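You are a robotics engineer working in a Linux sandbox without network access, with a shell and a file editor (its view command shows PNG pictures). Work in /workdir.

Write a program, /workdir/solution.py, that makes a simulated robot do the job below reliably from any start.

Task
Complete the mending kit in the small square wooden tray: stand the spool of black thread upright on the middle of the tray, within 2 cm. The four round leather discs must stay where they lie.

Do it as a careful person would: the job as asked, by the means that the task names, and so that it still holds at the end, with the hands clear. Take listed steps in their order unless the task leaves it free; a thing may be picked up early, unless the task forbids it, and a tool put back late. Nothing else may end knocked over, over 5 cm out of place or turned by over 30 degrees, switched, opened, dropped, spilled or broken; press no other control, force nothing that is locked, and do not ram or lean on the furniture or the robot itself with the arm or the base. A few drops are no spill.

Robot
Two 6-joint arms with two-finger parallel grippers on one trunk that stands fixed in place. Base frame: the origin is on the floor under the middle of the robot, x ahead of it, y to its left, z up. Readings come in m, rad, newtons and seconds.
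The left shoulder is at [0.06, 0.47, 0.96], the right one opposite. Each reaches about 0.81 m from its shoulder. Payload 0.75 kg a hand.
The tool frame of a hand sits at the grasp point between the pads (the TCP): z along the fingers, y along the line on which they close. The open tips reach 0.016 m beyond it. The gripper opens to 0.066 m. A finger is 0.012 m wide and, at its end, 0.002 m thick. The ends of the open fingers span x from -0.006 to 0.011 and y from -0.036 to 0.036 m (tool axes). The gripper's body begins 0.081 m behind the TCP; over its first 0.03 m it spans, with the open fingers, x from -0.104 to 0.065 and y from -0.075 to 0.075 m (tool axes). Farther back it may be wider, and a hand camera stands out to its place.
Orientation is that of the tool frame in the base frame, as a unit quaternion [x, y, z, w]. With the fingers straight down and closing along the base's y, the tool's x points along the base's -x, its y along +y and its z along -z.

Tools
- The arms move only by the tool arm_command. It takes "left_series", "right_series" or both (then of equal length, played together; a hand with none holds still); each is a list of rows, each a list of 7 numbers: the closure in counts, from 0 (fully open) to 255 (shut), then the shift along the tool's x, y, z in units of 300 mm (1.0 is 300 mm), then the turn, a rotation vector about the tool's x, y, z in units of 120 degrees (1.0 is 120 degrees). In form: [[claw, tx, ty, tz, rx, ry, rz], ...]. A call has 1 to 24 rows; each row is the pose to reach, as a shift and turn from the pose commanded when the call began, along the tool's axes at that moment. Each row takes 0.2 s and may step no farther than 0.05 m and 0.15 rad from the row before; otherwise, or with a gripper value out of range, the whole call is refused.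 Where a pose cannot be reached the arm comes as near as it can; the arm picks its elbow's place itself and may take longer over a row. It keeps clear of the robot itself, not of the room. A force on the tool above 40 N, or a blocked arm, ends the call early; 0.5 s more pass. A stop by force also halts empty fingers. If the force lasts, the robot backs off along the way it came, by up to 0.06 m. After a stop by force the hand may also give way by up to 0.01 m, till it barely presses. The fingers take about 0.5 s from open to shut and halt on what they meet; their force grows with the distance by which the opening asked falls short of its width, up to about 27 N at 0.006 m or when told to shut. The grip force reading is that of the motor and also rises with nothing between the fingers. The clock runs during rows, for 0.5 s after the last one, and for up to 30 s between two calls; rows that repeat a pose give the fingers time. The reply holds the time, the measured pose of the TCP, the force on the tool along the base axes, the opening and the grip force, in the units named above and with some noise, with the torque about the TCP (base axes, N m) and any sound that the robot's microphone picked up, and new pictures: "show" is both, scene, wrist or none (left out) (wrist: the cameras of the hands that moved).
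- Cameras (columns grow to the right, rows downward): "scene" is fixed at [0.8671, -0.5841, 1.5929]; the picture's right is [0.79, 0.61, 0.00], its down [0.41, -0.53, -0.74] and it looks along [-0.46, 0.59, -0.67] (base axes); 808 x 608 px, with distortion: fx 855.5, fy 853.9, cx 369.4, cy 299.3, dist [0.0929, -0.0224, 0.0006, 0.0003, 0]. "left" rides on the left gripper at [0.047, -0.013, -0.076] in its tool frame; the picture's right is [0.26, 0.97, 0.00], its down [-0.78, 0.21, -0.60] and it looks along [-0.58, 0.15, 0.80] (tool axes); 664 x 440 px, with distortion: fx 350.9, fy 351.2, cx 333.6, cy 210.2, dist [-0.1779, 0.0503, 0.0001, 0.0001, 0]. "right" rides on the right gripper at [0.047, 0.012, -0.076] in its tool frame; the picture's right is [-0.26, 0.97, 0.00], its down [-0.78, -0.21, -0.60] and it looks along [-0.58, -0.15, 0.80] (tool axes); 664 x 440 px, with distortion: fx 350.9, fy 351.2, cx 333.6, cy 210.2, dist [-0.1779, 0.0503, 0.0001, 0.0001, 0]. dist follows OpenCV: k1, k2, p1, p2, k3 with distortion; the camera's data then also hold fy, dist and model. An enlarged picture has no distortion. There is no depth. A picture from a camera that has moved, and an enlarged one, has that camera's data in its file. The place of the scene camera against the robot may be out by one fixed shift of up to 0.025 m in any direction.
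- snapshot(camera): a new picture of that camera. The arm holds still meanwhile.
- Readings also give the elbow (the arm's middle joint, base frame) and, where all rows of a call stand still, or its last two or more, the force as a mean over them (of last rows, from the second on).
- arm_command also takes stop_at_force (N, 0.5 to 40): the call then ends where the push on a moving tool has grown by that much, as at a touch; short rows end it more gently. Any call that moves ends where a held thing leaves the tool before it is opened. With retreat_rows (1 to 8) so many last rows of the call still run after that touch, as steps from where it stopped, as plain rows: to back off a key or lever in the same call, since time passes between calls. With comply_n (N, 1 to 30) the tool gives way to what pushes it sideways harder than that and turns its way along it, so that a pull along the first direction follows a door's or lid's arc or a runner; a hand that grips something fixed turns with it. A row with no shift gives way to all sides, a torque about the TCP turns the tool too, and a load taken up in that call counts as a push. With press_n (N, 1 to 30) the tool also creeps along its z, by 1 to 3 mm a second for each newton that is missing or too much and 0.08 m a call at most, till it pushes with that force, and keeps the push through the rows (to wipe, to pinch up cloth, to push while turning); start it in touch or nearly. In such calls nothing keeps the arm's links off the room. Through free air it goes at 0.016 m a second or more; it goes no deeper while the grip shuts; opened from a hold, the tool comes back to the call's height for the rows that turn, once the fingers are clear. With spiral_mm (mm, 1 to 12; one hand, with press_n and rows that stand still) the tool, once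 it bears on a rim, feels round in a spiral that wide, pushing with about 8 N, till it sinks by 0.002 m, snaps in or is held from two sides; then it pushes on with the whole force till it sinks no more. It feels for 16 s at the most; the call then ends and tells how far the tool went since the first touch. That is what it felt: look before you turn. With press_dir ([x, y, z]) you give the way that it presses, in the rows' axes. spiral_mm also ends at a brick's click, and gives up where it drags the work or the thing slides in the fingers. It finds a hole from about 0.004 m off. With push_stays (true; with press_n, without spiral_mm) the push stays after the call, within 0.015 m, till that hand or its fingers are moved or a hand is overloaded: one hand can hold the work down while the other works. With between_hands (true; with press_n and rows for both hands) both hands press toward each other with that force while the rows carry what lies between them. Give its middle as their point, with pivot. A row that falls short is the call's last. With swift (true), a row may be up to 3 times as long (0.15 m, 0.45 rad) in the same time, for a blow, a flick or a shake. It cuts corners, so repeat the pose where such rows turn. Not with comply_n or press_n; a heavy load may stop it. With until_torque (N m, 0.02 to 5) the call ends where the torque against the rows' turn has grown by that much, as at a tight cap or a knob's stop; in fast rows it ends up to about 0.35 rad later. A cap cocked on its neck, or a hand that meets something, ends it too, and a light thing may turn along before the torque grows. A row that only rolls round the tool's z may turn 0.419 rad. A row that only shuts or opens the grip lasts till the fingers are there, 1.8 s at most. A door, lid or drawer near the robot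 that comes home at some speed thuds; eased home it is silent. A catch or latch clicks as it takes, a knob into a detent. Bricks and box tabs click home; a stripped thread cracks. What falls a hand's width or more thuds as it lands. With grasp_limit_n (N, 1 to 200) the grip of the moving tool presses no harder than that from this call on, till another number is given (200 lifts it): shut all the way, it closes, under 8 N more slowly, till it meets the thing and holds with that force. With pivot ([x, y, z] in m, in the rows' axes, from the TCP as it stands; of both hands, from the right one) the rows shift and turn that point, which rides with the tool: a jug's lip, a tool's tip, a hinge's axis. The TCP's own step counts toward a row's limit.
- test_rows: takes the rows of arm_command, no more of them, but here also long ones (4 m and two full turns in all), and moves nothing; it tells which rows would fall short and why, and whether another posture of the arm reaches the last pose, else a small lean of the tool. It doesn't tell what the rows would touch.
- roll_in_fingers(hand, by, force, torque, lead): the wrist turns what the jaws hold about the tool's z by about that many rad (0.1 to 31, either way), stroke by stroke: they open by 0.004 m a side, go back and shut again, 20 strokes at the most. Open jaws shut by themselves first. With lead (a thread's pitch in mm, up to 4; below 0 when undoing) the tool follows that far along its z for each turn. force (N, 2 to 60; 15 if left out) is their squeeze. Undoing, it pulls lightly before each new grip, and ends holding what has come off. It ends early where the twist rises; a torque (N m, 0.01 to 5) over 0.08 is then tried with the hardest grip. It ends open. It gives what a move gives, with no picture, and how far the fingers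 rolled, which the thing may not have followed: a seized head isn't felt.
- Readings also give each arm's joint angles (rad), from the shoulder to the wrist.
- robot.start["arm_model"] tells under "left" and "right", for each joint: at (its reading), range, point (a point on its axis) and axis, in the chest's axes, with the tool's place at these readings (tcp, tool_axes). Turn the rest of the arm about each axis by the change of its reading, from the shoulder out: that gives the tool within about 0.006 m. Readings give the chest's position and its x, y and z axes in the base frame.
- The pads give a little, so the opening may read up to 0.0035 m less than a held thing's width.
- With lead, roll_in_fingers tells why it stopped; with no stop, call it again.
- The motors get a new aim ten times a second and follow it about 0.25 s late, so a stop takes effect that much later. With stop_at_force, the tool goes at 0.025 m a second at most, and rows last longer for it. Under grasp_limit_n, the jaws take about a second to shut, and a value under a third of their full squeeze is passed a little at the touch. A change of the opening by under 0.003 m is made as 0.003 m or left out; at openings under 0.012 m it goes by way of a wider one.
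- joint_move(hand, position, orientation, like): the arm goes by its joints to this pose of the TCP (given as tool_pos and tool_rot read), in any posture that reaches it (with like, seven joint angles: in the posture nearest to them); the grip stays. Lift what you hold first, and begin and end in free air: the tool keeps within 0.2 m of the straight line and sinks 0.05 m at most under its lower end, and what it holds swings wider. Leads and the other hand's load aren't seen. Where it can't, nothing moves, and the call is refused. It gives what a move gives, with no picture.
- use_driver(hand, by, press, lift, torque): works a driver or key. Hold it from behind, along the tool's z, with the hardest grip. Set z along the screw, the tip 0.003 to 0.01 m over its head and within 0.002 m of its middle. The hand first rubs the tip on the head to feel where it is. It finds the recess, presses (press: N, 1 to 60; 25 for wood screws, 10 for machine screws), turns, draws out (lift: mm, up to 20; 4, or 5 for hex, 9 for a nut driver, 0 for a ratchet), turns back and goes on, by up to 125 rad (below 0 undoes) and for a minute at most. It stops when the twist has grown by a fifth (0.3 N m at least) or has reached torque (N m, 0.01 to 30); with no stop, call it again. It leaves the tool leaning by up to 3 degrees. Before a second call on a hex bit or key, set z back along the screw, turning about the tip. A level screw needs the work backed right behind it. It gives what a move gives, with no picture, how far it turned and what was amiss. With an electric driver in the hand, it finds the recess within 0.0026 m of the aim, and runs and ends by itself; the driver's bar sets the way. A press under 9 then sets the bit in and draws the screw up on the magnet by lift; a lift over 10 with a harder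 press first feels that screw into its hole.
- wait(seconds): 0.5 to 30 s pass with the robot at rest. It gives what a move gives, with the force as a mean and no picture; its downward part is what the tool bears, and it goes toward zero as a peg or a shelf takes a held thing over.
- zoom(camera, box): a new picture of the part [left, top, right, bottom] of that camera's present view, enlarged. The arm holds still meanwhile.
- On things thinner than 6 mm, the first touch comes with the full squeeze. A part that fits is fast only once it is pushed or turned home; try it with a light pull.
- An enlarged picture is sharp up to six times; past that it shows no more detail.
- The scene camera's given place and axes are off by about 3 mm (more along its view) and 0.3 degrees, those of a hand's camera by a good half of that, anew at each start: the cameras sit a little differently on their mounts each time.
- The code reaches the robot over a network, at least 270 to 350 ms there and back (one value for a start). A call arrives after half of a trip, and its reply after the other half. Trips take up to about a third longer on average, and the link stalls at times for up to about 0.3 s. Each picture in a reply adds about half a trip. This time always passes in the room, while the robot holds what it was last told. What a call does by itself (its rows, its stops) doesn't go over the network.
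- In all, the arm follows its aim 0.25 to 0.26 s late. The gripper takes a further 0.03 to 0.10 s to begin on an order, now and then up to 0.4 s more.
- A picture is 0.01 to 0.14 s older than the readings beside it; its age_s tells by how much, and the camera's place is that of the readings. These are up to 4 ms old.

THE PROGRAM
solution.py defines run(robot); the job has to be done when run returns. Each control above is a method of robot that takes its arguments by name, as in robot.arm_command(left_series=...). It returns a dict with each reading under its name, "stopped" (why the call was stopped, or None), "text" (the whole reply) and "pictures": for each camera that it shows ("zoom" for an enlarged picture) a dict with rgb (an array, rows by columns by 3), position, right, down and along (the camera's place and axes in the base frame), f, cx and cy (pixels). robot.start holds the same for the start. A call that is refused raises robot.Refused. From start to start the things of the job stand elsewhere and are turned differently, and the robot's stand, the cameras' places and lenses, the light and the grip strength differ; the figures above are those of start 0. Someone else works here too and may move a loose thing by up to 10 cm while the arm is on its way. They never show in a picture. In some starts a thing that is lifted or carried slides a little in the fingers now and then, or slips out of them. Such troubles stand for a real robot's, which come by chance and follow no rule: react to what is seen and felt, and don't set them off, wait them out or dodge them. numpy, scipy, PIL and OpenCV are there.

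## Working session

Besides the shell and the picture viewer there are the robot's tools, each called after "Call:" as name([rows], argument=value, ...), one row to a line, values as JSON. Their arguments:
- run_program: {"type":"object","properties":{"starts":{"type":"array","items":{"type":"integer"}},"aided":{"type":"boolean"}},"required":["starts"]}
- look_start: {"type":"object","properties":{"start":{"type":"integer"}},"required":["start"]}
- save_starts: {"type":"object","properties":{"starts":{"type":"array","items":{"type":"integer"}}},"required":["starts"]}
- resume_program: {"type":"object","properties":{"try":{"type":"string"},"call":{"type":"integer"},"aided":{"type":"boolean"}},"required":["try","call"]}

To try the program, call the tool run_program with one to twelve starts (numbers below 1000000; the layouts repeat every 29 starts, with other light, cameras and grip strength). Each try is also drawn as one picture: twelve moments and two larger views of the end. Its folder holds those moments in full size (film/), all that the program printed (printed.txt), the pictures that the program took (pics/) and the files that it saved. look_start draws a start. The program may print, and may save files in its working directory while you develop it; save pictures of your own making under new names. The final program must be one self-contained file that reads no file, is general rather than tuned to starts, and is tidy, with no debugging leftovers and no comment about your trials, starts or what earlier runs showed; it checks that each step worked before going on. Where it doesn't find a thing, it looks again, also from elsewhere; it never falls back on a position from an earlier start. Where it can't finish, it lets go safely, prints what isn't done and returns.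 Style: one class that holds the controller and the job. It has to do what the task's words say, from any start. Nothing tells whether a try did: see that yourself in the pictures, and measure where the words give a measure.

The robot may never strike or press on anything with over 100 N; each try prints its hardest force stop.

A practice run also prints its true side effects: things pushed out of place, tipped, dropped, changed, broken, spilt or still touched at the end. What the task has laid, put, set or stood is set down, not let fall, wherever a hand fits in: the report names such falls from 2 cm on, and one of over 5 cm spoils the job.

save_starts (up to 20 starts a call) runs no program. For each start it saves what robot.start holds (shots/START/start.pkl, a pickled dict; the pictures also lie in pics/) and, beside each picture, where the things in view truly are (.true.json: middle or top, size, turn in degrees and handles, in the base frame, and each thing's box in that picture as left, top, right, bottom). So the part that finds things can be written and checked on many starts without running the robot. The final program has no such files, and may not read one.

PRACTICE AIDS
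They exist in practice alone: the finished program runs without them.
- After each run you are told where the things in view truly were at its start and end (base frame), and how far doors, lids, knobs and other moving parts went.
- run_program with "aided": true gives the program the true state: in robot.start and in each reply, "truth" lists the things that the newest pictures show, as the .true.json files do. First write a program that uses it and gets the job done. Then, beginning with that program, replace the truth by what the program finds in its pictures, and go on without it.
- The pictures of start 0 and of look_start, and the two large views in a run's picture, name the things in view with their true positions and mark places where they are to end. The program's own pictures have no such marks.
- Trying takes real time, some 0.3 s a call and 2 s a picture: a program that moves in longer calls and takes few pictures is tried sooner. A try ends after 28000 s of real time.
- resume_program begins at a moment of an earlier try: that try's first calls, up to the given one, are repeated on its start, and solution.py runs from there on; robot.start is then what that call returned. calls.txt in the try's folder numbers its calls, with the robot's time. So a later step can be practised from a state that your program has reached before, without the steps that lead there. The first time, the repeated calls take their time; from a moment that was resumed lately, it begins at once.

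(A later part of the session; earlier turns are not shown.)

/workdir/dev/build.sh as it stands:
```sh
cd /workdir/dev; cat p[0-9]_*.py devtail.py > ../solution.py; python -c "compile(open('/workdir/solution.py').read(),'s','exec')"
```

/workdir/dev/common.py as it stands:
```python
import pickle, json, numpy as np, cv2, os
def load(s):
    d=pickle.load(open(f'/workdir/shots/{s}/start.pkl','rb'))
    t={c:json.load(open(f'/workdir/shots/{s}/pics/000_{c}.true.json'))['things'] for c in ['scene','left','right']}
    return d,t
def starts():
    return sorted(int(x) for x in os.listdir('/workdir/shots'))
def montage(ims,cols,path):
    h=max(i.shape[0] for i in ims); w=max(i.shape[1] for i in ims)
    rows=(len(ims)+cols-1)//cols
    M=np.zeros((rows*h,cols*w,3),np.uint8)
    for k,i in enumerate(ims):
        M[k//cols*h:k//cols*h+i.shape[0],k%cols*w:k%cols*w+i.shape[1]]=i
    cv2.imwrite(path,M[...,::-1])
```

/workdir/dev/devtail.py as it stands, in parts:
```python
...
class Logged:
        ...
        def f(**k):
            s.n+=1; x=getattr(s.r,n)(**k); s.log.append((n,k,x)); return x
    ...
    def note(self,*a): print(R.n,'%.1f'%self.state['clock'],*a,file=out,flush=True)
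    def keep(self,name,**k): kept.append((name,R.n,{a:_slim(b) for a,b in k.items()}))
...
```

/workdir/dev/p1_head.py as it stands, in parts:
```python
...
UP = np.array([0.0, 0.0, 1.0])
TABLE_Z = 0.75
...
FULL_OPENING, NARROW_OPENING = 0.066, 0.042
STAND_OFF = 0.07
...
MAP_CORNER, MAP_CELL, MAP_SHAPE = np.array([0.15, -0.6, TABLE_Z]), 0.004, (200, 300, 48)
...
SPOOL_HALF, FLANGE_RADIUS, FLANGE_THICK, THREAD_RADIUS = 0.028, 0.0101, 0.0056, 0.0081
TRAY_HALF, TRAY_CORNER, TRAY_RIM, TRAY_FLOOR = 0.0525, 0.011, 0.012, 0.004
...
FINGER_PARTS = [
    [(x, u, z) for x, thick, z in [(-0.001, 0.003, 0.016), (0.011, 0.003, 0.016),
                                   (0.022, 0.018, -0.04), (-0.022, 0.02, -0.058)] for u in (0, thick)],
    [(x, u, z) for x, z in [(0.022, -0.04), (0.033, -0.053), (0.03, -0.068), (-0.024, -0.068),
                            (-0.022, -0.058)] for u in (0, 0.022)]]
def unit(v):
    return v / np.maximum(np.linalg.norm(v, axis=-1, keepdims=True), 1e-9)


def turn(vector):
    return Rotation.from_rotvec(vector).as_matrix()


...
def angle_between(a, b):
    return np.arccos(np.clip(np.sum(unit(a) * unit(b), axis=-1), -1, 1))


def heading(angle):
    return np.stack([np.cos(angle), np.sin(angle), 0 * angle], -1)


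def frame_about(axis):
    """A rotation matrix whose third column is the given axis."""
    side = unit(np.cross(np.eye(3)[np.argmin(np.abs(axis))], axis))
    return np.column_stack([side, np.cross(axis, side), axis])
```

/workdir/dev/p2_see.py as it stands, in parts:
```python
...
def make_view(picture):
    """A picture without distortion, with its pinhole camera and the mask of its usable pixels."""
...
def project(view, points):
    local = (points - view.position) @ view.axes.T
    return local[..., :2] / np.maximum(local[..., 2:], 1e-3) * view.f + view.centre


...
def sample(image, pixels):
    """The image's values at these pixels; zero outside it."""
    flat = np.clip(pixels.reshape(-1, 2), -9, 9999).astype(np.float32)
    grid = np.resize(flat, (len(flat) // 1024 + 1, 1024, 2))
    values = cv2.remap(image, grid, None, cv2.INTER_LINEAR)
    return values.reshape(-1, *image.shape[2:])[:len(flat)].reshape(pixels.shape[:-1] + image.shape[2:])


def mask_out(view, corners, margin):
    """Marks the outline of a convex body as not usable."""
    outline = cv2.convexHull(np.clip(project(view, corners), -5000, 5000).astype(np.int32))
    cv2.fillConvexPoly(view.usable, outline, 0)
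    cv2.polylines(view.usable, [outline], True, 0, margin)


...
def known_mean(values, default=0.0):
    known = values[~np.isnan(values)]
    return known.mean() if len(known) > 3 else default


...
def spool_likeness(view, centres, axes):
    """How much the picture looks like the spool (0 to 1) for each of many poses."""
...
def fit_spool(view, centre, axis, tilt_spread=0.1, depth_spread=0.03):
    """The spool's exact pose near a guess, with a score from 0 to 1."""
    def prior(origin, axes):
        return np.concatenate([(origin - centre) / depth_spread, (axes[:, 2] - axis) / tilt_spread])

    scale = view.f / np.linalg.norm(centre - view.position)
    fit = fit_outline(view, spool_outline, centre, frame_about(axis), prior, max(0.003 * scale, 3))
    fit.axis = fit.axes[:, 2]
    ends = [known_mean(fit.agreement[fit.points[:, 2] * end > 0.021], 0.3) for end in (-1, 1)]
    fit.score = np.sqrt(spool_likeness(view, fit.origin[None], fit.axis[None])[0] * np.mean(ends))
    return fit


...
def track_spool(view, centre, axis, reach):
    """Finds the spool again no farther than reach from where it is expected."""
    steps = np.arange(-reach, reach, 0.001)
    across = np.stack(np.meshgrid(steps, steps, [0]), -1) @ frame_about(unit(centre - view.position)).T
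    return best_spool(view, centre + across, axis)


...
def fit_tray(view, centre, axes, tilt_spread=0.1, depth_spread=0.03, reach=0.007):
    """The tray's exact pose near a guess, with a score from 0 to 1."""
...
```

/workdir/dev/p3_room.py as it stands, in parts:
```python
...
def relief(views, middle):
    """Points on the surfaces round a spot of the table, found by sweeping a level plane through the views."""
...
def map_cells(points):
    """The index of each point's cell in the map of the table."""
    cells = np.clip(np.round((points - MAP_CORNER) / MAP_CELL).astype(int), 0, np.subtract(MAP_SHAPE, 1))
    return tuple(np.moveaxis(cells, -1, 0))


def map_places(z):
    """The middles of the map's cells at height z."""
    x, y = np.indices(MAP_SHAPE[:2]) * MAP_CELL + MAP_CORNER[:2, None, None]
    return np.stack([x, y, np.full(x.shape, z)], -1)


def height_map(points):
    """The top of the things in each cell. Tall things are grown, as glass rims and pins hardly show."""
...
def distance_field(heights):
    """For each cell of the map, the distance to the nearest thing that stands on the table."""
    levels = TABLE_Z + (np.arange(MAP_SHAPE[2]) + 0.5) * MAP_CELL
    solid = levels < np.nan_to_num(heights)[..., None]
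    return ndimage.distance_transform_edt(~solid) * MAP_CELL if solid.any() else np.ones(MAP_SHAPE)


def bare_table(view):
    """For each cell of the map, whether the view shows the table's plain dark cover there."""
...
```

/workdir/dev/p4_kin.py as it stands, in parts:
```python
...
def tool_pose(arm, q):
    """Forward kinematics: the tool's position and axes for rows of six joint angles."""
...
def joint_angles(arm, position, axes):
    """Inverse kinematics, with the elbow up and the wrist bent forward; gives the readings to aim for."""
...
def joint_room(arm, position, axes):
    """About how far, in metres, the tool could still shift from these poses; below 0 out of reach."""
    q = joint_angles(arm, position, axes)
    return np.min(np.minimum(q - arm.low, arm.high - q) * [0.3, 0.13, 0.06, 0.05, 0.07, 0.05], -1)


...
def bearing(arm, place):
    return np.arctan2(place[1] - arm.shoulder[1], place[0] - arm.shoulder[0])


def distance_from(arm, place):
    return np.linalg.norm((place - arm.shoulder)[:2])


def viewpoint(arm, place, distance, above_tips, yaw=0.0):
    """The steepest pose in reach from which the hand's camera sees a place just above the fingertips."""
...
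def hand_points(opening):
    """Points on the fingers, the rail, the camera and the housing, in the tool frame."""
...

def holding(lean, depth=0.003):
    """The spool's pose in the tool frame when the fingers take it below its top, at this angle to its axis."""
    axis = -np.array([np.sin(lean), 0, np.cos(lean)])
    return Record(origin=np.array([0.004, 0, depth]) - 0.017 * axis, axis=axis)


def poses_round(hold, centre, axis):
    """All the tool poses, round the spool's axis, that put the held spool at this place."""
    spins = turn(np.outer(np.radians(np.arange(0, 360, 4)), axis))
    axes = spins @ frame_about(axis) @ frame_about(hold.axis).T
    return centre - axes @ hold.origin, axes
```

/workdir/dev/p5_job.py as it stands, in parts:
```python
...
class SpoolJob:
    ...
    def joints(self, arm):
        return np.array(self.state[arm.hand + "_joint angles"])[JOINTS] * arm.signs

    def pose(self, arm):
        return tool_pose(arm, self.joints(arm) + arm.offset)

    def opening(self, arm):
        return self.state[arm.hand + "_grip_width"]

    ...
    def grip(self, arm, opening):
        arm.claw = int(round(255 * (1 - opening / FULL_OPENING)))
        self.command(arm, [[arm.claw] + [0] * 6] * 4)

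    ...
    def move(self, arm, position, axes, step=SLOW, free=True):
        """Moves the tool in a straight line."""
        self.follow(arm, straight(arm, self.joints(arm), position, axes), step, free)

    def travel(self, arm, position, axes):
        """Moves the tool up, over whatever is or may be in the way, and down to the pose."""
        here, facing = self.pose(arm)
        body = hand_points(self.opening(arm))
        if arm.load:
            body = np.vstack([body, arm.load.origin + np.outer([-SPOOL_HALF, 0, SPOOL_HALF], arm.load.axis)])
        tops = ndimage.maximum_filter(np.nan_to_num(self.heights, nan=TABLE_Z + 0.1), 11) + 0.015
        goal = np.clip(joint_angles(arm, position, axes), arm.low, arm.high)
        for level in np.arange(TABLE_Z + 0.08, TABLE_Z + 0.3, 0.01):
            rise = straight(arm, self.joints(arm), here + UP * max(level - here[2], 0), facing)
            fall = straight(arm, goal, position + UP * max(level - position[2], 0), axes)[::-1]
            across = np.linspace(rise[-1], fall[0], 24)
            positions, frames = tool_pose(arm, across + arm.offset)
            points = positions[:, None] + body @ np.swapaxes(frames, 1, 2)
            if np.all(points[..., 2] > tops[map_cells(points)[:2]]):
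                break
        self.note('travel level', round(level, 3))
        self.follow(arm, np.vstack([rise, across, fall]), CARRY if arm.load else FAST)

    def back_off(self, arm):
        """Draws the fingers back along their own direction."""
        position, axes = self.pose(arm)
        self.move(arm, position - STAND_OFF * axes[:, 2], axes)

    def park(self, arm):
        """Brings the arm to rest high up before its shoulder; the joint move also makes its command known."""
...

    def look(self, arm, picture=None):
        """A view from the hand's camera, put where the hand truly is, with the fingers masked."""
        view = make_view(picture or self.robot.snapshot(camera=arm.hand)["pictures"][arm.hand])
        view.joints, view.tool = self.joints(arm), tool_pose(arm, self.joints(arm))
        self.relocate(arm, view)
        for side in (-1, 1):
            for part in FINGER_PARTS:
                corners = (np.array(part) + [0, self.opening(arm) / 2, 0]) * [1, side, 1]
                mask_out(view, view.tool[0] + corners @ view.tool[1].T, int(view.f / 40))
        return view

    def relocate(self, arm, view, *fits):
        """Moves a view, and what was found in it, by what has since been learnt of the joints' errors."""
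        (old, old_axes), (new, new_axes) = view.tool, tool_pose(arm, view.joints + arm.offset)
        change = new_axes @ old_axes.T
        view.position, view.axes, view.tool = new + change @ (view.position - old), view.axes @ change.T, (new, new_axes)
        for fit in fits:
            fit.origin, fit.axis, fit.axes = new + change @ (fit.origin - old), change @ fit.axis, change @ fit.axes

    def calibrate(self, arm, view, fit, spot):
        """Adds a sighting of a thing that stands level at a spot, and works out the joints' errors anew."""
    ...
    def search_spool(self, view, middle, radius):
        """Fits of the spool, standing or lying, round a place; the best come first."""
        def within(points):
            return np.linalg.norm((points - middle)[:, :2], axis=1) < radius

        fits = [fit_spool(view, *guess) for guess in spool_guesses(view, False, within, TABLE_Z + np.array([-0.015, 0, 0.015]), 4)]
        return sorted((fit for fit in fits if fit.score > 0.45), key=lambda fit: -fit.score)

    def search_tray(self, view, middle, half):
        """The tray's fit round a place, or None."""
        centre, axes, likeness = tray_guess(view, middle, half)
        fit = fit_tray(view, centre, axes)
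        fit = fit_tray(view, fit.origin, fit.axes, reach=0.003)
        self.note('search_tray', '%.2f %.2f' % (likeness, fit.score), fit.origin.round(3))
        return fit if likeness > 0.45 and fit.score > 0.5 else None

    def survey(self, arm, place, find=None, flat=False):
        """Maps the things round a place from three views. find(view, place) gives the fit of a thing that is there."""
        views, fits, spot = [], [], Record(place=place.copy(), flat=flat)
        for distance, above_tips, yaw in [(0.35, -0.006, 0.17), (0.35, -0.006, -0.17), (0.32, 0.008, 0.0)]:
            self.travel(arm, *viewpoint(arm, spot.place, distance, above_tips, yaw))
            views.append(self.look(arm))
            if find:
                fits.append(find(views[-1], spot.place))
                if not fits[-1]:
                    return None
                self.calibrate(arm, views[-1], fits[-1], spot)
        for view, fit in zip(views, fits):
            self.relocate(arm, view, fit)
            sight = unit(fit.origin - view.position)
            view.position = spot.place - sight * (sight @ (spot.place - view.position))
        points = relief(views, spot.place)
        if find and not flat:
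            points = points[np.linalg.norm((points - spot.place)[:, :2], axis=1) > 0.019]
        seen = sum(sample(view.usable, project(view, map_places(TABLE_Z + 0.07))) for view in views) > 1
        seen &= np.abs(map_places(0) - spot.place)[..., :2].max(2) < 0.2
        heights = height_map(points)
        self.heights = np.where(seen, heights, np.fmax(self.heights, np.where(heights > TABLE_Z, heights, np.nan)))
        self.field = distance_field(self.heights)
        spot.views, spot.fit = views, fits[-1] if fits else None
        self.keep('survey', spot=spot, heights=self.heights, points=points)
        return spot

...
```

```bash
cd /workdir/runs/009_start0; cat notes.txt | cut -c1-190
```

```text
3 3.8 search_tray 0.81 0.84 [0.426 0.041 0.747]
3 3.8 travel level 0.83
4 9.8 follow right way [ 1  1 -1  1 -1 -1] moved [ 857  515 -302   24 -387 -169] lag [-4  9  8  0 10  2] err [ 0  1 -6  2 -4 -3] mm [1.1 2.3 1.8]
5 9.8 search_tray 0.81 0.78 [0.416 0.028 0.75 ]
5 9.8 calibrate right score 0.78 at [0.4308 0.0389 0.7525] tilt [0.1 0.1] offset [ 0.   0.4  0.2 -0.9 -2.9 -0.2]
5 9.8 travel level 0.83
6 12.5 follow right way [ 1  1 -1 -1  1  1] moved [119  50 -88 -54  92 487] lag [-1  7 14  2 -2 -5] err [ 3 -2  4 -1 -2  0] mm [-1.3  0.2 -0.3]
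7 12.5 search_tray 0.78 0.77 [0.428 0.041 0.752]
7 12.5 calibrate right score 0.77 at [0.4298 0.0381 0.7537] tilt [0.1 0.2] offset [ 0.   0.2  0.3 -1.2 -2.9  0.7]
7 12.5 travel level 0.83
8 15.1 follow right way [-1  1 -1  1  1 -1] moved [ -77  164 -254   38   84 -262] lag [ 2  6 18 -3 -6  5] err [-2 -1  4 -2 -4  2] mm [ 1.1 -0.7 -0.7]
9 15.1 search_tray 0.80 0.78 [0.432 0.038 0.752]
9 15.1 calibrate right score 0.78 at [0.4306 0.039  0.7512] tilt [-0.2  0. ] offset [ 0.   0.3  0.3 -1.  -2.9  0.4]
9 15.1 travel level 0.83
10 19.1 follow right way [-1  1 -1  1  1 -1] moved [-327   20 -147   30  133 -227] lag [ 4 14  1 -5  8  2] err [  1   7 -16  -1  14  -3] mm [0.  0.7 1.3]
11 19.1 calibrate right score 0.85 at [ 0.6177 -0.0566  0.7785] tilt [-1.1 -1. ] offset [-0.   0.3  0.3 -1.1 -2.8  0.4]
11 19.1 travel level 0.83
12 21.7 follow right way [ 1  1  0 -1 -1  1] moved [ 88   7   7 -66 -58 457] lag [ -4   3   8   8   3 -11] err [-2 -7  6  6 -8 -6] mm [0.3 0.  2.2]
13 21.7 calibrate right score 0.83 at [ 0.6156 -0.0547  0.778 ] tilt [-1.3 -1.1] offset [-0.1  0.2  0.3 -1.  -2.6 -0.2]
13 21.7 travel level 0.83
14 24.2 follow right way [-1  1 -1  1 -1 -1] moved [ -60   82  -84   31  -56 -220] lag [ 2 15 -3 -3 17  1] err [ -2  12 -11   1  11  -2] mm [ 0.6 -0.5 -3.3]
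15 24.2 calibrate right score 0.82 at [ 0.615  -0.0565  0.7781] tilt [-0.6 -0.8] offset [-0.1  0.1  0.3 -1.1 -2.5 -0.2]
15 24.2 plan right lean 35.0 | gap 0.014 room 0.017 yaw -7 | gap 0.046 room 0.017 yaw 0
15 24.2 travel level 0.83
16 27.8 follow right way [-1  1  1 -1 -1  1] moved [ -22  131  267 -138 -778  198] lag [ 3  6  6  1 -2  2] err [  0  -6  14  -5 -19  11] mm [ 0.2 -0.1  0.3]
18 29.7 calibrate right score 0.72 at [ 0.6134 -0.0567  0.7775] tilt [1.6 0.3] offset [-0.   0.   0.1 -1.1 -2.  -0.4]
18 29.7 miss [ 0.8  1.7 69.1]
19 32.6 follow right way [-1  1 -1  1  1 -1] moved [  -2  121 -129    4   17   -7] lag [ 3  9 15 -6 -2  7] err [ 0  0  7 -3  0  5] mm [-1.4 -1.3 -2.8]
20 32.6 calibrate right score 0.68 at [ 0.6126 -0.0575  0.7778] tilt [2.3 0.8] offset [ 0.  -0.1  0.1 -1.1 -1.8 -0.5]
20 32.6 miss [-2.7  0.1 33.6]
21 35.6 follow right way [-1  1 -1  1  1 -1] moved [  -3  136 -178   10   33  -16] lag [  5   7  16 -10   0  12] err [ 3 -1  1 -5  1  5] mm [-1.1  1.   0.3]
22 35.6 calibrate right score 0.58 at [ 0.6121 -0.058   0.7783] tilt [2.7 0.8] offset [ 0.  -0.1  0.2 -1.1 -1.8 -0.5]
22 35.6 miss [-0.3 -1.7 -0.4]
23 38.0 grip 0.0156 26.5
24 38.0 load score 0.35 [14.1  1.5 15. ] [-34.3  -0.6 -45.9] was [13.4 -0.  16.6] [-32.8  -0.  -47. ] 0.0156
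24 38.0 travel level 0.86
25 42.9 follow right way [ 1 -1  1  1 -1 -1] moved [ 277 -573  853  141 -292 -234] lag [ 0 42 -2 -4  5  4] err [ 3 -4 -2  4  1 -7] mm [-1.2  2.1  3. ]
26 42.9 load score 0.12 [16.1  1.5 11.7] [-31.6  -0.7 -47.8] was [13.4 -0.  16.6] [-32.8  -0.  -47. ] 0.0154
26 42.9 calibrate right score 0.63 at [0.4274 0.0342 0.7522] tilt [-0.1  0.1] offset [ 0.  -0.   0.1 -1.1 -1.7 -0.3]
27 45.7 follow right way [-1  1 -1 -1  1  1] moved [  -2  246 -335   -3   88    0] lag [  4   4  22   5 -10  -5] err [  2  -4   8   2 -10  -4] mm [-1.4  0.4  0.5]
28 45.7 load score 0.14 [14.5  1.6 12.8] [-32.7  -0.3 -47. ] was [13.4 -0.  16.6] [-32.8  -0.  -47. ] 0.0154
28 45.7 hover tray 0.58 [-0.4  0.7 -0.5]
29 48.4 follow right way [ 0  1  0  0 -1  1] moved [ -1  39 -10  -9 -32   9] lag [ 3  7 12 -4  2  2] err [ 1  3 -8 -7 -3  5] mm [1.6 2.1 1.5]
29 48.4 foot [ 1.9  2.4 13.5]
30 50.4 follow right way [ 0  1  1  1 -1 -1] moved [  0  26  10   3 -33  -4] lag [ 3  3  0 -8  1  8] err [ 1 -3 -1 -4 -2  2] mm [0.4 0.9 2.3]
30 50.4 foot [ 0.6  1.1 -2.7]
31 52.3 follow right way [ 0  1  0  1 -1  0] moved [ -2   2  -2   7 -10  -6] lag [  1 -10  -2  -6   1   2] err [ -1 -13  -3   3   0  -4] mm [2.1 2.1 8.9]
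31 52.3 foot [ 2.6  2.7 -2. ]
34 58.7 follow right way [ 0 -1  1  0  1  0] moved [   0 -223  214    2   18   -2] lag [ 1 45  1 -2 -2  0] err [ 0  1  4  2  4 -1] mm [-1.5 -1.4 -2.6]
35 61.4 travel level 0.83
36 63.8 follow right way [ 1  1 -1 -1  1  1] moved [  35  133 -478  -19  817   45] lag [-2  7 13 -1 -3 -1] err [-1  1 -5 -2  1 -1] mm [1.3 0.4 1.2]
37 63.8 search_tray 0.67 0.74 [0.427 0.035 0.753]
37 63.8 final 0.68 [-0.2  1.4 32. ] 0.8
37 63.8 travel level 0.83
38 69.3 follow right way [-1 -1  1  1  1 -1] moved [-876 -920  651    9  398  -40] lag [ 3 34 -5 -3 -2  1] err [ -1 -10  -5   2   1  -5] mm [-0.5  0.   4.5]
```

View /workdir/runs/009_start0/film.png

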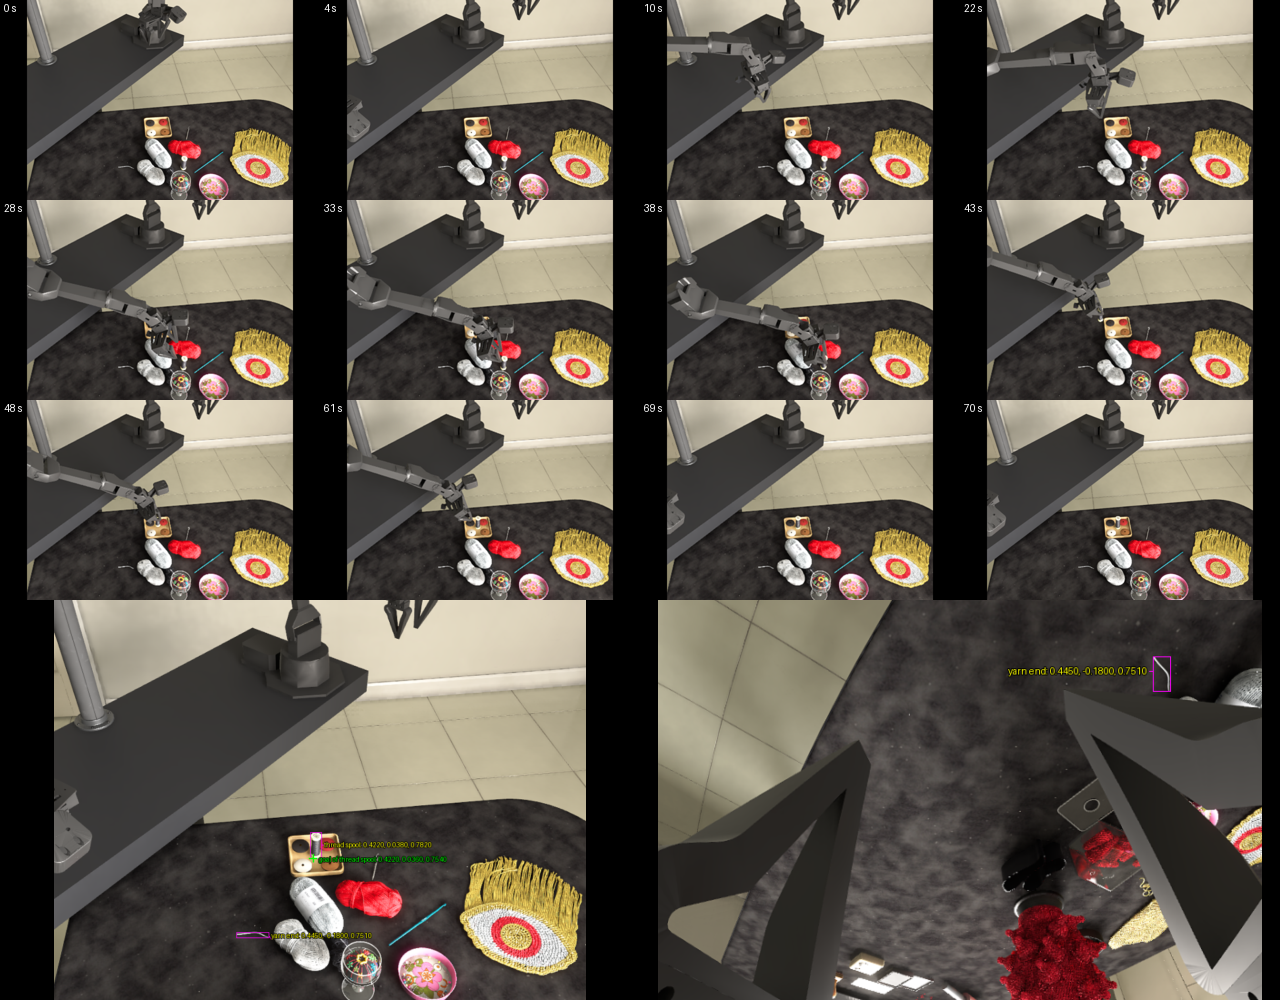

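```bash
cd /workdir/dev; cat > lib.py <<'E'
import glob,pickle,sys
exec(''.join(open(f).read() for f in sorted(glob.glob('/workdir/dev/p[0-9]_*.py'))))
from common import montage, load, starts
np.set_printoptions(precision=4,suppress=True,linewidth=200)
def fat(v):
    v.rgb=v.rgb.astype(np.float32); v.pale=(v.rgb.min(2)+v.rgb[...,1])/2; return v
def kept(run):
    K=pickle.load(open(glob.glob(f'/workdir/runs/{run}')[0]+'/kept.pkl','rb'))
    for n,i,d in K:
        if 'view' in d: fat(d['view'])
        if 'spot' in d and hasattr(d['spot'],'views'): [fat(v) for v in d['spot'].views]
    return K
def draw(view,fit,size=390,half=None,text=''):
    if fit is None: c=view.centre-[0,70]; h=190; px=[]; ag=[]
    else:
        px=project(view,fit.origin+fit.points@fit.axes.T); c=(px.max(0)+px.min(0))/2; h=int(half or np.abs(px-c).max()*1.3); ag=fit.agreement
    k=size/2/h
    M=np.array([[k,0,-(c[0]-h)*k],[0,k,-(c[1]-h)*k]])
    im=cv2.warpAffine(view.rgb*(.7+.3*view.usable[...,None])+(1-view.usable[...,None])*np.float32([0,0,25]),M,(size,size),flags=cv2.INTER_CUBIC).clip(0,255).astype(np.uint8)
    for p,a in zip(px,ag):
        cv2.circle(im,tuple(int(v*16) for v in (p-c+h)*k),18,(0,0,255) if np.isnan(a) else (0,255,0) if a>.5 else (255,0,255),-1,cv2.LINE_AA,4)
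    cv2.putText(im,text+(' %.2f'%fit.score if fit else ''),(4,16),0,.5,(255,255,0),1)
    return im
def hmap(H,marks=()):
    c=cv2.applyColorMap(((np.nan_to_num(H)-.735)/.15*255).clip(0,255).astype(np.uint8),cv2.COLORMAP_TURBO)[...,::-1]*~np.isnan(H)[...,None]
    c=cv2.resize(c,None,fx=2,fy=2,interpolation=cv2.INTER_NEAREST)
    for m in marks: i,j=(np.array(m[:2])-MAP_CORNER[:2])/MAP_CELL*2+1; cv2.circle(c,(int(j),int(i)),2,(255,255,255),-1)
    return np.ascontiguousarray(c[::-1,::-1])
E
cat > show.py <<'E'
from lib import *
K=kept(sys.argv[1]); ims=[]
for n,i,d in K:
    if n in('fit','tray'): ims.append(draw(d['view'],d['fit'],text=str(i)))
H=[d for n,i,d in K if n=='survey']
if H: ims.append(hmap(H[-1]['heights'],[h['spot'].place for h in H])[5:395,105:495])
a,b=(int(x) for x in sys.argv[2:4]) if len(sys.argv)>2 else (0,99)
montage(ims[a:b],4,'m.png')
E
python show.py 009_start0
```

```text
(no output)
```

View /workdir/dev/m.png

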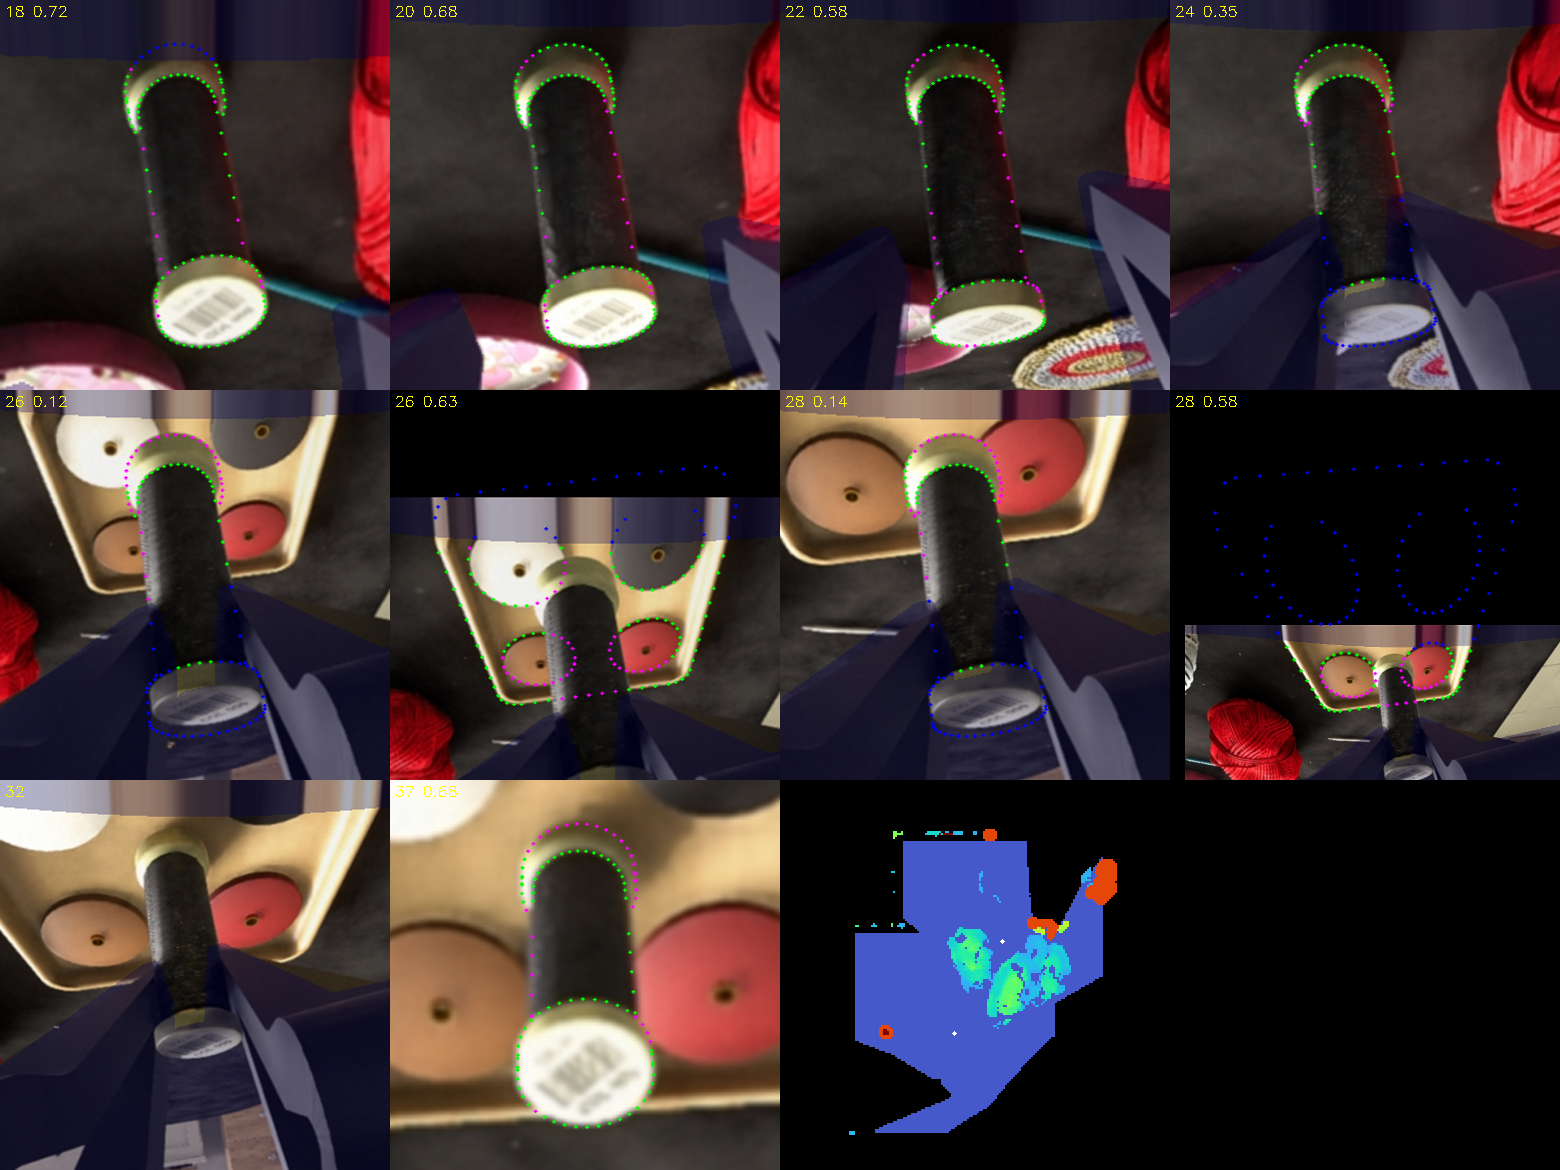

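```bash
cd /workdir/dev; cat > t_prof.py <<'E'
from lib import *
K=kept('009_start0'); ims=[]
for n,i,d in K:
    if n=='fit' and i in(22,28):
        v=d['view']; f=d['fit']
        if i==28:
            v.usable[60:]=1; f=fit_spool(v,f.origin,f.axis); f=fit_spool(v,f.origin,f.axis); print(f.score,(f.origin-v.tool[0])@v.tool[1],np.degrees(f.axis@v.tool[1]))
        side=unit(np.cross(f.axis,v.position-f.origin))
        a,b=np.meshgrid(np.arange(-.016,.016,.00008),np.arange(.036,-.036,-.00008))
        im=sample(v.rgb,project(v,f.origin+a[...,None]*side+b[...,None]*f.axis)); im=(255*(im/255).clip(0,1)**.6).astype(np.uint8)
        for r,c in[(.008,(0,255,0)),(.009,(0,255,255)),(.010,(255,0,255))]:
            for s in(-1,1): im[::12,int(200+s*r/.00008)]=c
        ims.append(im)
montage(ims,2,'m.png')
E
python t_prof.py
```

```text
0.35933666664095787 [0.0135 0.0011 0.0168] [-35.1924  -0.7286 -45.2081]
```

View /workdir/dev/m.png

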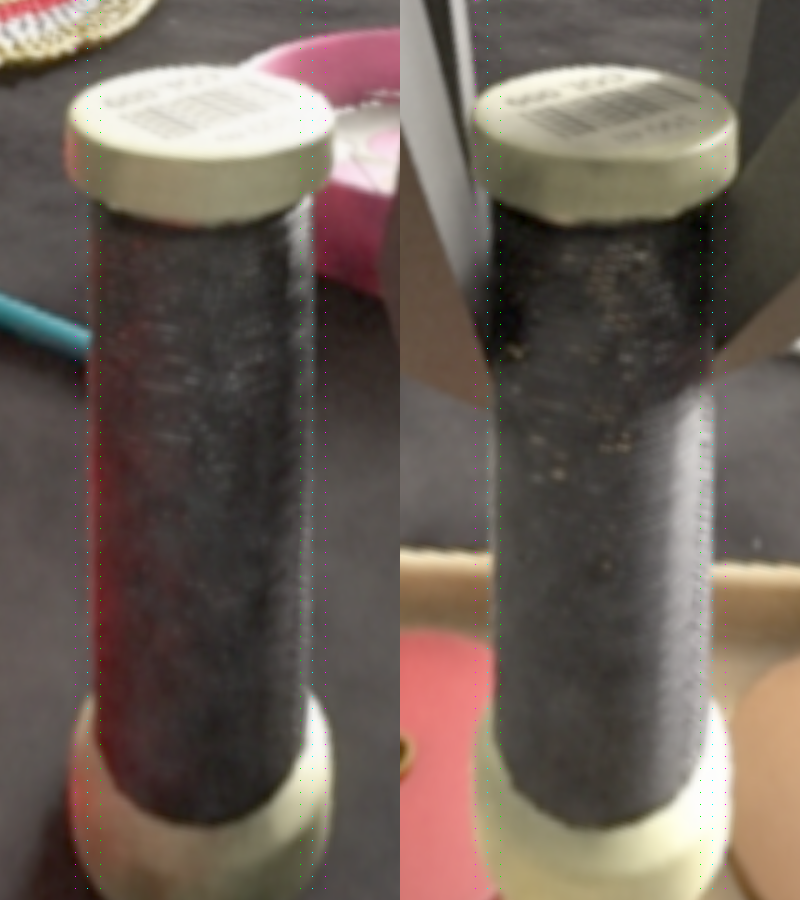

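```bash
cd /workdir/dev; sed -i 's/SPOOL_HALF, FLANGE_RADIUS, FLANGE_THICK, THREAD_RADIUS = .*/SPOOL_HALF, FLANGE_RADIUS, FLANGE_THICK, THREAD_RADIUS = 0.028, 0.0102, 0.0054, 0.0085/' p1_head.py
python - <<'E'
s=open('p2_see.py').read()
s=s.replace('''    fit.score = np.sqrt(spool_likeness(view, fit.origin[None], fit.axis[None])[0] * np.mean(ends))
''','''    fit.score = np.sqrt(spool_likeness(view, fit.origin[None], fit.axis[None])[0] * np.mean(ends))
    fit.seams = known_mean(fit.agreement[np.isclose(np.abs(fit.points[:, 2]), SPOOL_HALF - FLANGE_THICK)])
''')
open('p2_see.py','w').write(s)
s=open('p5_job.py').read()
a=s.index('    def look(self'); b=s.index('    def relocate(')
s=s[:a]+'''    def look(self, arm, picture=None):
        """A view from the hand's camera, put where the hand truly is, with the fingers and their load masked."""
        view = make_view(picture or self.robot.snapshot(camera=arm.hand)["pictures"][arm.hand])
        view.joints, view.tool, view.whole = self.joints(arm), tool_pose(arm, self.joints(arm)), view.usable.copy()
        self.relocate(arm, view)
        bodies = [(np.array(part) + [0, self.opening(arm) / 2, 0]) * [1, side, 1] for side in (-1, 1) for part in FINGER_PARTS]
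        for corners in bodies + ([spool_points(arm.load)] if arm.load else []):
            mask_out(view, view.tool[0] + corners @ view.tool[1].T, int(view.f / 40))
        return view

'''+s[b:]
s=s.replace("arm.load.origin + np.outer([-SPOOL_HALF, 0, SPOOL_HALF], arm.load.axis)","spool_points(arm.load)")
a=s.index('    def survey(self')
s=s[:a]+'''    def survey(self, arm, spot, find=None):
        """Maps the things round a spot from four views; find(view, place) fits the thing that is there."""
        views, fits = [], []
        for above_tips, yaw in [(-0.001, 0.16), (-0.001, -0.16), (0.02, -0.13), (0.02, 0.13)]:
            self.travel(arm, *viewpoint(arm, spot.place, 0.36, above_tips, yaw))
            views.append(self.look(arm))
            if find:
                fits.append(find(views[-1], spot.place))
                self.keep('sfit', view=views[-1], fit=fits[-1])
                if not fits[-1]:
                    raise RuntimeError("what was seen a moment ago is no longer there")
                self.calibrate(arm, views[-1], fits[-1], spot)
        for view, fit in zip(views, fits):
            self.relocate(arm, view, fit)
            sight = unit(fit.origin - view.position)
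            view.position = spot.place - sight * (sight @ (spot.place - view.position))
        points = relief(views, spot.place)
        if find and not spot.flat:
            points = points[np.linalg.norm((points - spot.place)[:, :2], axis=1) > 0.019]
        seen = sum(sample(view.usable, project(view, map_places(TABLE_Z + 0.07))) for view in views) > 1
        seen &= np.abs(map_places(0) - spot.place)[..., :2].max(2) < 0.2
        heights = height_map(points)
        self.heights = np.where(seen, heights, np.fmax(self.heights, np.where(heights > TABLE_Z, heights, np.nan)))
        self.field = distance_field(self.heights)
        self.keep('survey', spot=spot, views=views, heights=self.heights, points=points)
        return views

    def scene(self):
        return make_view(self.robot.snapshot(camera="scene")["pictures"]["scene"])

    def find_tray(self, arm):
        """Looks for the tray with the hand's camera, first where it was last seen."""
        last = self.tray.place
        for distance, shift in [(0.3, 0), (0.4, 0), (0.4, 0.1), (0.4, -0.1)]:
            place = last + shift * heading(bearing(arm, last))
            self.travel(arm, *viewpoint(arm, place, distance, 0.012))
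            view = self.look(arm)
            fit = self.search_tray(view, last, 0.14)
            self.keep('tray', view=view, fit=fit)
            if fit:
                if self.tray.arm is not arm or np.linalg.norm(fit.origin - last) > 0.015:
                    self.tray = Record(place=np.append(fit.origin[:2], TABLE_Z), flat=True, arm=arm)
                self.calibrate(arm, view, fit, self.tray)
                self.tray.fit = fit
                return
        raise RuntimeError("the tray is not to be seen")

    def find_spool(self, arm, place):
        self.travel(arm, *viewpoint(arm, place, 0.36, 0.004))
        view = self.look(arm)
        fits = self.search_spool(view, place, 0.15)
        if not fits:
            raise RuntimeError("the spool is not to be seen")
        self.spool = Record(place=np.append(fits[0].origin[:2], TABLE_Z + SPOOL_HALF), flat=False)
        self.calibrate(arm, view, fits[0], self.spool)

    def free_spot(self, arm):
        """A bare spot of the table, well clear of other things, that both arms reach."""
        middle = np.mean([each.shoulder for each in self.arms], 0) * [1, 1, 0] + [0.42, 0, TABLE_Z]
        views = self.survey(arm, Record(place=middle))
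        bare = sum(bare_table(view).astype(int) for view in views) > 1
        places = map_places(TABLE_Z)
        reach = np.max([np.linalg.norm((places - each.shoulder)[..., :2], axis=2) for each in self.arms], 0)
        room = ndimage.distance_transform_edt(bare) * MAP_CELL
        worth = np.minimum(room, 0.06) - 0.1 * np.abs(reach - 0.64) - np.maximum(reach - 0.69, 0)
        best = np.unravel_index(np.argmax(worth), worth.shape)
        self.note('free spot', places[best], room[best])
        self.keep('bare', bare=bare)
        if room[best] < 0.025:
            raise RuntimeError("there is no free spot on the table")
        return places[best]

    # ---- planning

    def best_pose(self, arm, hold, centre, axis):
        """The tool pose at a spool's place that leaves the most room, with its worth and its gap to other things."""
        positions, axes = poses_round(hold, centre, axis)
        stops = [positions, positions - STAND_OFF * axes[..., 2], positions + 0.06 * UP]
        room = np.min([joint_room(arm, stop, axes) for stop in stops], 0)
        if room.max() < 0.004:
            return None
        positions, axes, room = (part[room >= 0.004] for part in (positions, axes, room))
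        hand = hand_points(NARROW_OPENING)
        swept = np.concatenate([hand - back * UP for back in np.linspace(0, STAND_OFF, 5)])
        points = positions[:, None] + swept @ np.swapaxes(axes, 1, 2)
        gap = np.minimum(self.field[map_cells(points)].min(1), points[:, swept[:, 2] < -0.05, 2].min(1) - TABLE_Z - 0.008)
        twist = np.abs(joint_angles(arm, positions, axes)[:, 3])
        worth = np.minimum(gap, 0.016) + 0.2 * np.minimum(gap, 0.03) + 0.5 * np.minimum(room, 0.016) - 0.002 * twist
        best = np.argmax(worth)
        return Record(position=positions[best], axes=axes[best], worth=worth[best], gap=gap[best], room=room[best], hold=hold)

    def plan_grip(self, arm, goal):
        """The best way to take the spool so that it can also be stood at the goal, or None."""
        plans = []
        for lean in np.radians(np.arange(10, 71, 2.5)):
            take = self.best_pose(arm, holding(lean), self.spool.place, UP)
            put = take and self.best_pose(arm, take.hold, goal + SPOOL_HALF * UP, UP)
            if put:
                plans.append((take.worth + 0.7 * put.worth - 0.006 * lean, take, put, lean))
        if not plans:
            return None
        _, take, put, lean = max(plans, key=lambda plan: plan[0])
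        self.note('plan', arm.hand, 'lean', np.degrees(lean).round(), *[f'| gap {p.gap:.3f} room {p.room:.3f} yaw {np.degrees(np.arctan2(p.axes[1, 2], p.axes[0, 2]) - bearing(arm, p.position)):.0f}' for p in (take, put)])
        self.keep('plan', take=take, put=put, spool=self.spool.place)
        return take

    # ---- handling

    def pick(self, arm, plan):
        """Closes in on the spool, looking again at every stop, and grips it."""
        centre, axes, hold = self.spool.place, plan.axes, plan.hold
        self.travel(arm, centre - axes @ (hold.origin + STAND_OFF * UP), axes)
        self.grip(arm, NARROW_OPENING)
        for back, reach in [(STAND_OFF / 2, 0.016), (0, 0.008), (0, 0.008), (0, 0.008), (None, 0.008)]:
            view = self.look(arm)
            fit = track_spool(view, centre, UP, reach)
            self.keep('fit', view=view, fit=fit)
            if fit.score < 0.42:
                self.note('score', fit.score)
                raise RuntimeError("the spool is no longer where it was seen")
            self.calibrate(arm, view, fit, self.spool)
            position, facing = self.pose(arm)
            centre = fit.origin
            miss = (centre + 0.017 * UP - position) @ facing - (hold.origin + 0.017 * hold.axis)
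            self.note('miss', (miss * 1000).round(1), 'seams %.2f' % fit.seams)
            if back is None or np.all(np.abs(miss) < [0.003, 0.003, 0.005]):
                break
            self.move(arm, centre - axes @ (hold.origin + back * UP), axes)
        self.grip(arm, 0)
        self.note('grip', self.opening(arm), self.state[arm.hand + '_grasp_force'])
        if not 0.01 < self.opening(arm) < 0.024:
            raise RuntimeError("the fingers missed the spool")
        arm.load = Record(origin=(centre - position) @ facing * [1, 0, 1], axis=unit(UP @ facing * [1, 0, 1]))
        self.check_load(arm)

    def check_load(self, arm):
        """Measures how the spool sits in the fingers."""
        view = self.look(arm)
        position, axes = view.tool
        bare = Record(**{**vars(view), "usable": view.whole})
        fit = track_spool(bare, position + axes @ arm.load.origin, axes @ arm.load.axis, 0.004)
        self.keep('load', view=bare, fit=fit, load=arm.load)
        origin, axis = (fit.origin - position) @ axes, fit.axis @ axes
        self.note('load score %.2f seams %.2f' % (fit.score, fit.seams), (origin * 1000).round(1), np.degrees(axis).round(1), 'was', (arm.load.origin * 1000).round(1), np.degrees(arm.load.axis).round(1), self.opening(arm))
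        if self.opening(arm) < 0.01:
            raise RuntimeError("the spool slipped out of the fingers")
        if fit.seams > 0.5:
            arm.load = Record(origin=origin, axis=axis)
        return view

    def set_down(self, arm, foot, on_tray):
        """Stands the held spool at a place: lowers it until the arm no longer follows, lets go and draws back."""
        plan = self.best_pose(arm, arm.load, foot + SPOOL_HALF * UP, UP)
        if not plan:
            raise RuntimeError("the place for the spool is out of reach")
        axes = plan.axes
        self.travel(arm, plan.position + 0.03 * UP, axes)
        view = self.check_load(arm)
        if on_tray:
            fit = fit_tray(view, self.tray.fit.origin, self.tray.fit.axes, tilt_spread=0.02, depth_spread=0.01, reach=0.008)
            fit = fit_tray(view, fit.origin, fit.axes, tilt_spread=0.02, depth_spread=0.01, reach=0.003)
            self.keep('tray', view=view, fit=fit)
            self.note('hover tray %.2f' % fit.score, ((fit.origin - self.tray.fit.origin) * 1000).round(1))
            if fit.score < 0.45:
                raise RuntimeError("the tray is not under the spool")
            self.calibrate(arm, view, fit, self.tray)
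            foot = fit.origin + TRAY_FLOOR * UP
        axes = turn(np.cross(axes @ arm.load.axis, UP)) @ axes
        goal = foot + SPOOL_HALF * UP - axes @ arm.load.origin
        for height in (0.012, -0.003, -0.009, -0.015, -0.021):
            self.move(arm, goal + height * UP, axes, free=height > 0)
            position, facing = self.pose(arm)
            self.note('foot', ((position + facing @ (arm.load.origin - SPOOL_HALF * arm.load.axis) - foot) * 1000).round(1))
            if height < -0.005 and position[2] > goal[2] + height + 0.005:
                break
        self.keep('fit', view=self.look(arm), fit=None)
        arm.load = None
        self.grip(arm, NARROW_OPENING)
        self.back_off(arm)

    def offset_on_tray(self, arm):
        """How far the spool stands from the tray's middle; infinite if it is not seen standing there."""
        self.grip(arm, FULL_OPENING)
        self.travel(arm, *viewpoint(arm, self.tray.place, 0.24, 0.004))
        view = self.look(arm)
        tray = self.search_tray(view, self.tray.place, 0.03)
        spool = track_spool(view, tray.origin + (TRAY_FLOOR + SPOOL_HALF) * tray.axis, tray.axis, 0.02)
        self.keep('fit', view=view, fit=spool)
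        sight = unit(spool.origin - view.position)
        centre = spool.origin + sight * (TRAY_FLOOR + SPOOL_HALF - (spool.origin - tray.origin) @ tray.axis) / (sight @ tray.axis)
        self.note('final %.2f %.2f' % (spool.score, spool.seams), ((centre - tray.origin) * 1000).round(1), np.degrees(angle_between(spool.axis, tray.axis)).round(1))
        return np.linalg.norm(np.cross(centre - tray.origin, tray.axis)) if spool.score > 0.4 else np.inf

    def recover(self):
        for arm in self.arms:
            if arm.command is not None and not arm.parked:
                if self.opening(arm) < 0.01:
                    arm.load = None
                if not arm.load:
                    self.grip(arm, NARROW_OPENING)
                    if self.pose(arm)[0][2] < TABLE_Z + 0.08:
                        self.back_off(arm)
                else:
                    return True
            self.park(arm)

    def attempt(self):
        if self.recover():
            return True
        scene = self.scene()
        self.keep('scene', view=scene)
        middle = np.array([0.55, 0.0, TABLE_Z])
        tray = self.search_tray(scene, middle, 0.32).origin * [1, 1, 0] + TABLE_Z * UP
        self.tray = Record(place=tray, arm=None)
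        fits = self.search_spool(scene, middle, 0.4)
        spool = fits[0].origin if fits and fits[0].score > 0.56 else self.spool.place if self.spool else np.array([0.63, -0.17, 0])
        spool = spool * [1, 1, 0] + (TABLE_Z + SPOOL_HALF) * UP
        arm = min(self.arms, key=lambda arm: max(distance_from(arm, spool), distance_from(arm, tray)) + (distance_from(arm, spool) > 0.745) * distance_from(arm, spool))
        direct = distance_from(arm, tray) < 0.76
        if direct:
            self.find_tray(arm)
            self.survey(arm, self.tray, lambda view, place: self.search_tray(view, place, 0.04))
        self.find_spool(arm, spool)
        self.survey(arm, self.spool, lambda view, place: next(iter(self.search_spool(view, place, 0.03)), None))
        plan = direct and self.plan_grip(arm, self.tray.place + TRAY_FLOOR * UP)
        if not plan:
            spot = self.free_spot(arm)
            self.pick(arm, self.plan_grip(arm, spot))
            self.set_down(arm, spot, False)
            self.spool.place = spot
            return False
        self.pick(arm, plan)
        self.find_tray(arm)
        self.check_load(arm)
        self.set_down(arm, self.tray.fit.origin + TRAY_FLOOR * UP, True)
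        return self.offset_on_tray(arm) < 0.012

    def run(self):
        for _ in range(3):
            try:
                if self.attempt():
                    break
            except (RuntimeError, self.robot.Refused) as trouble:
                print("Starting over:", trouble)
                self.note("Starting over:", trouble, self.state["text"][:300])
        self.recover()
'''
open('p5_job.py','w').write(s)
s=open('p4_kin.py').read()
s=s.replace('''def holding(''','''def spool_points(pose):
    """Points on the rims of the spool's ends."""
    ring = heading(np.linspace(0, 2 * np.pi, 8, endpoint=False)) * FLANGE_RADIUS
    return pose.origin + np.vstack([ring + SPOOL_HALF * UP, ring - SPOOL_HALF * UP]) @ frame_about(pose.axis).T


def holding(''')
open('p4_kin.py','w').write(s)
E
sh build.sh
```

```text
(no output)
```

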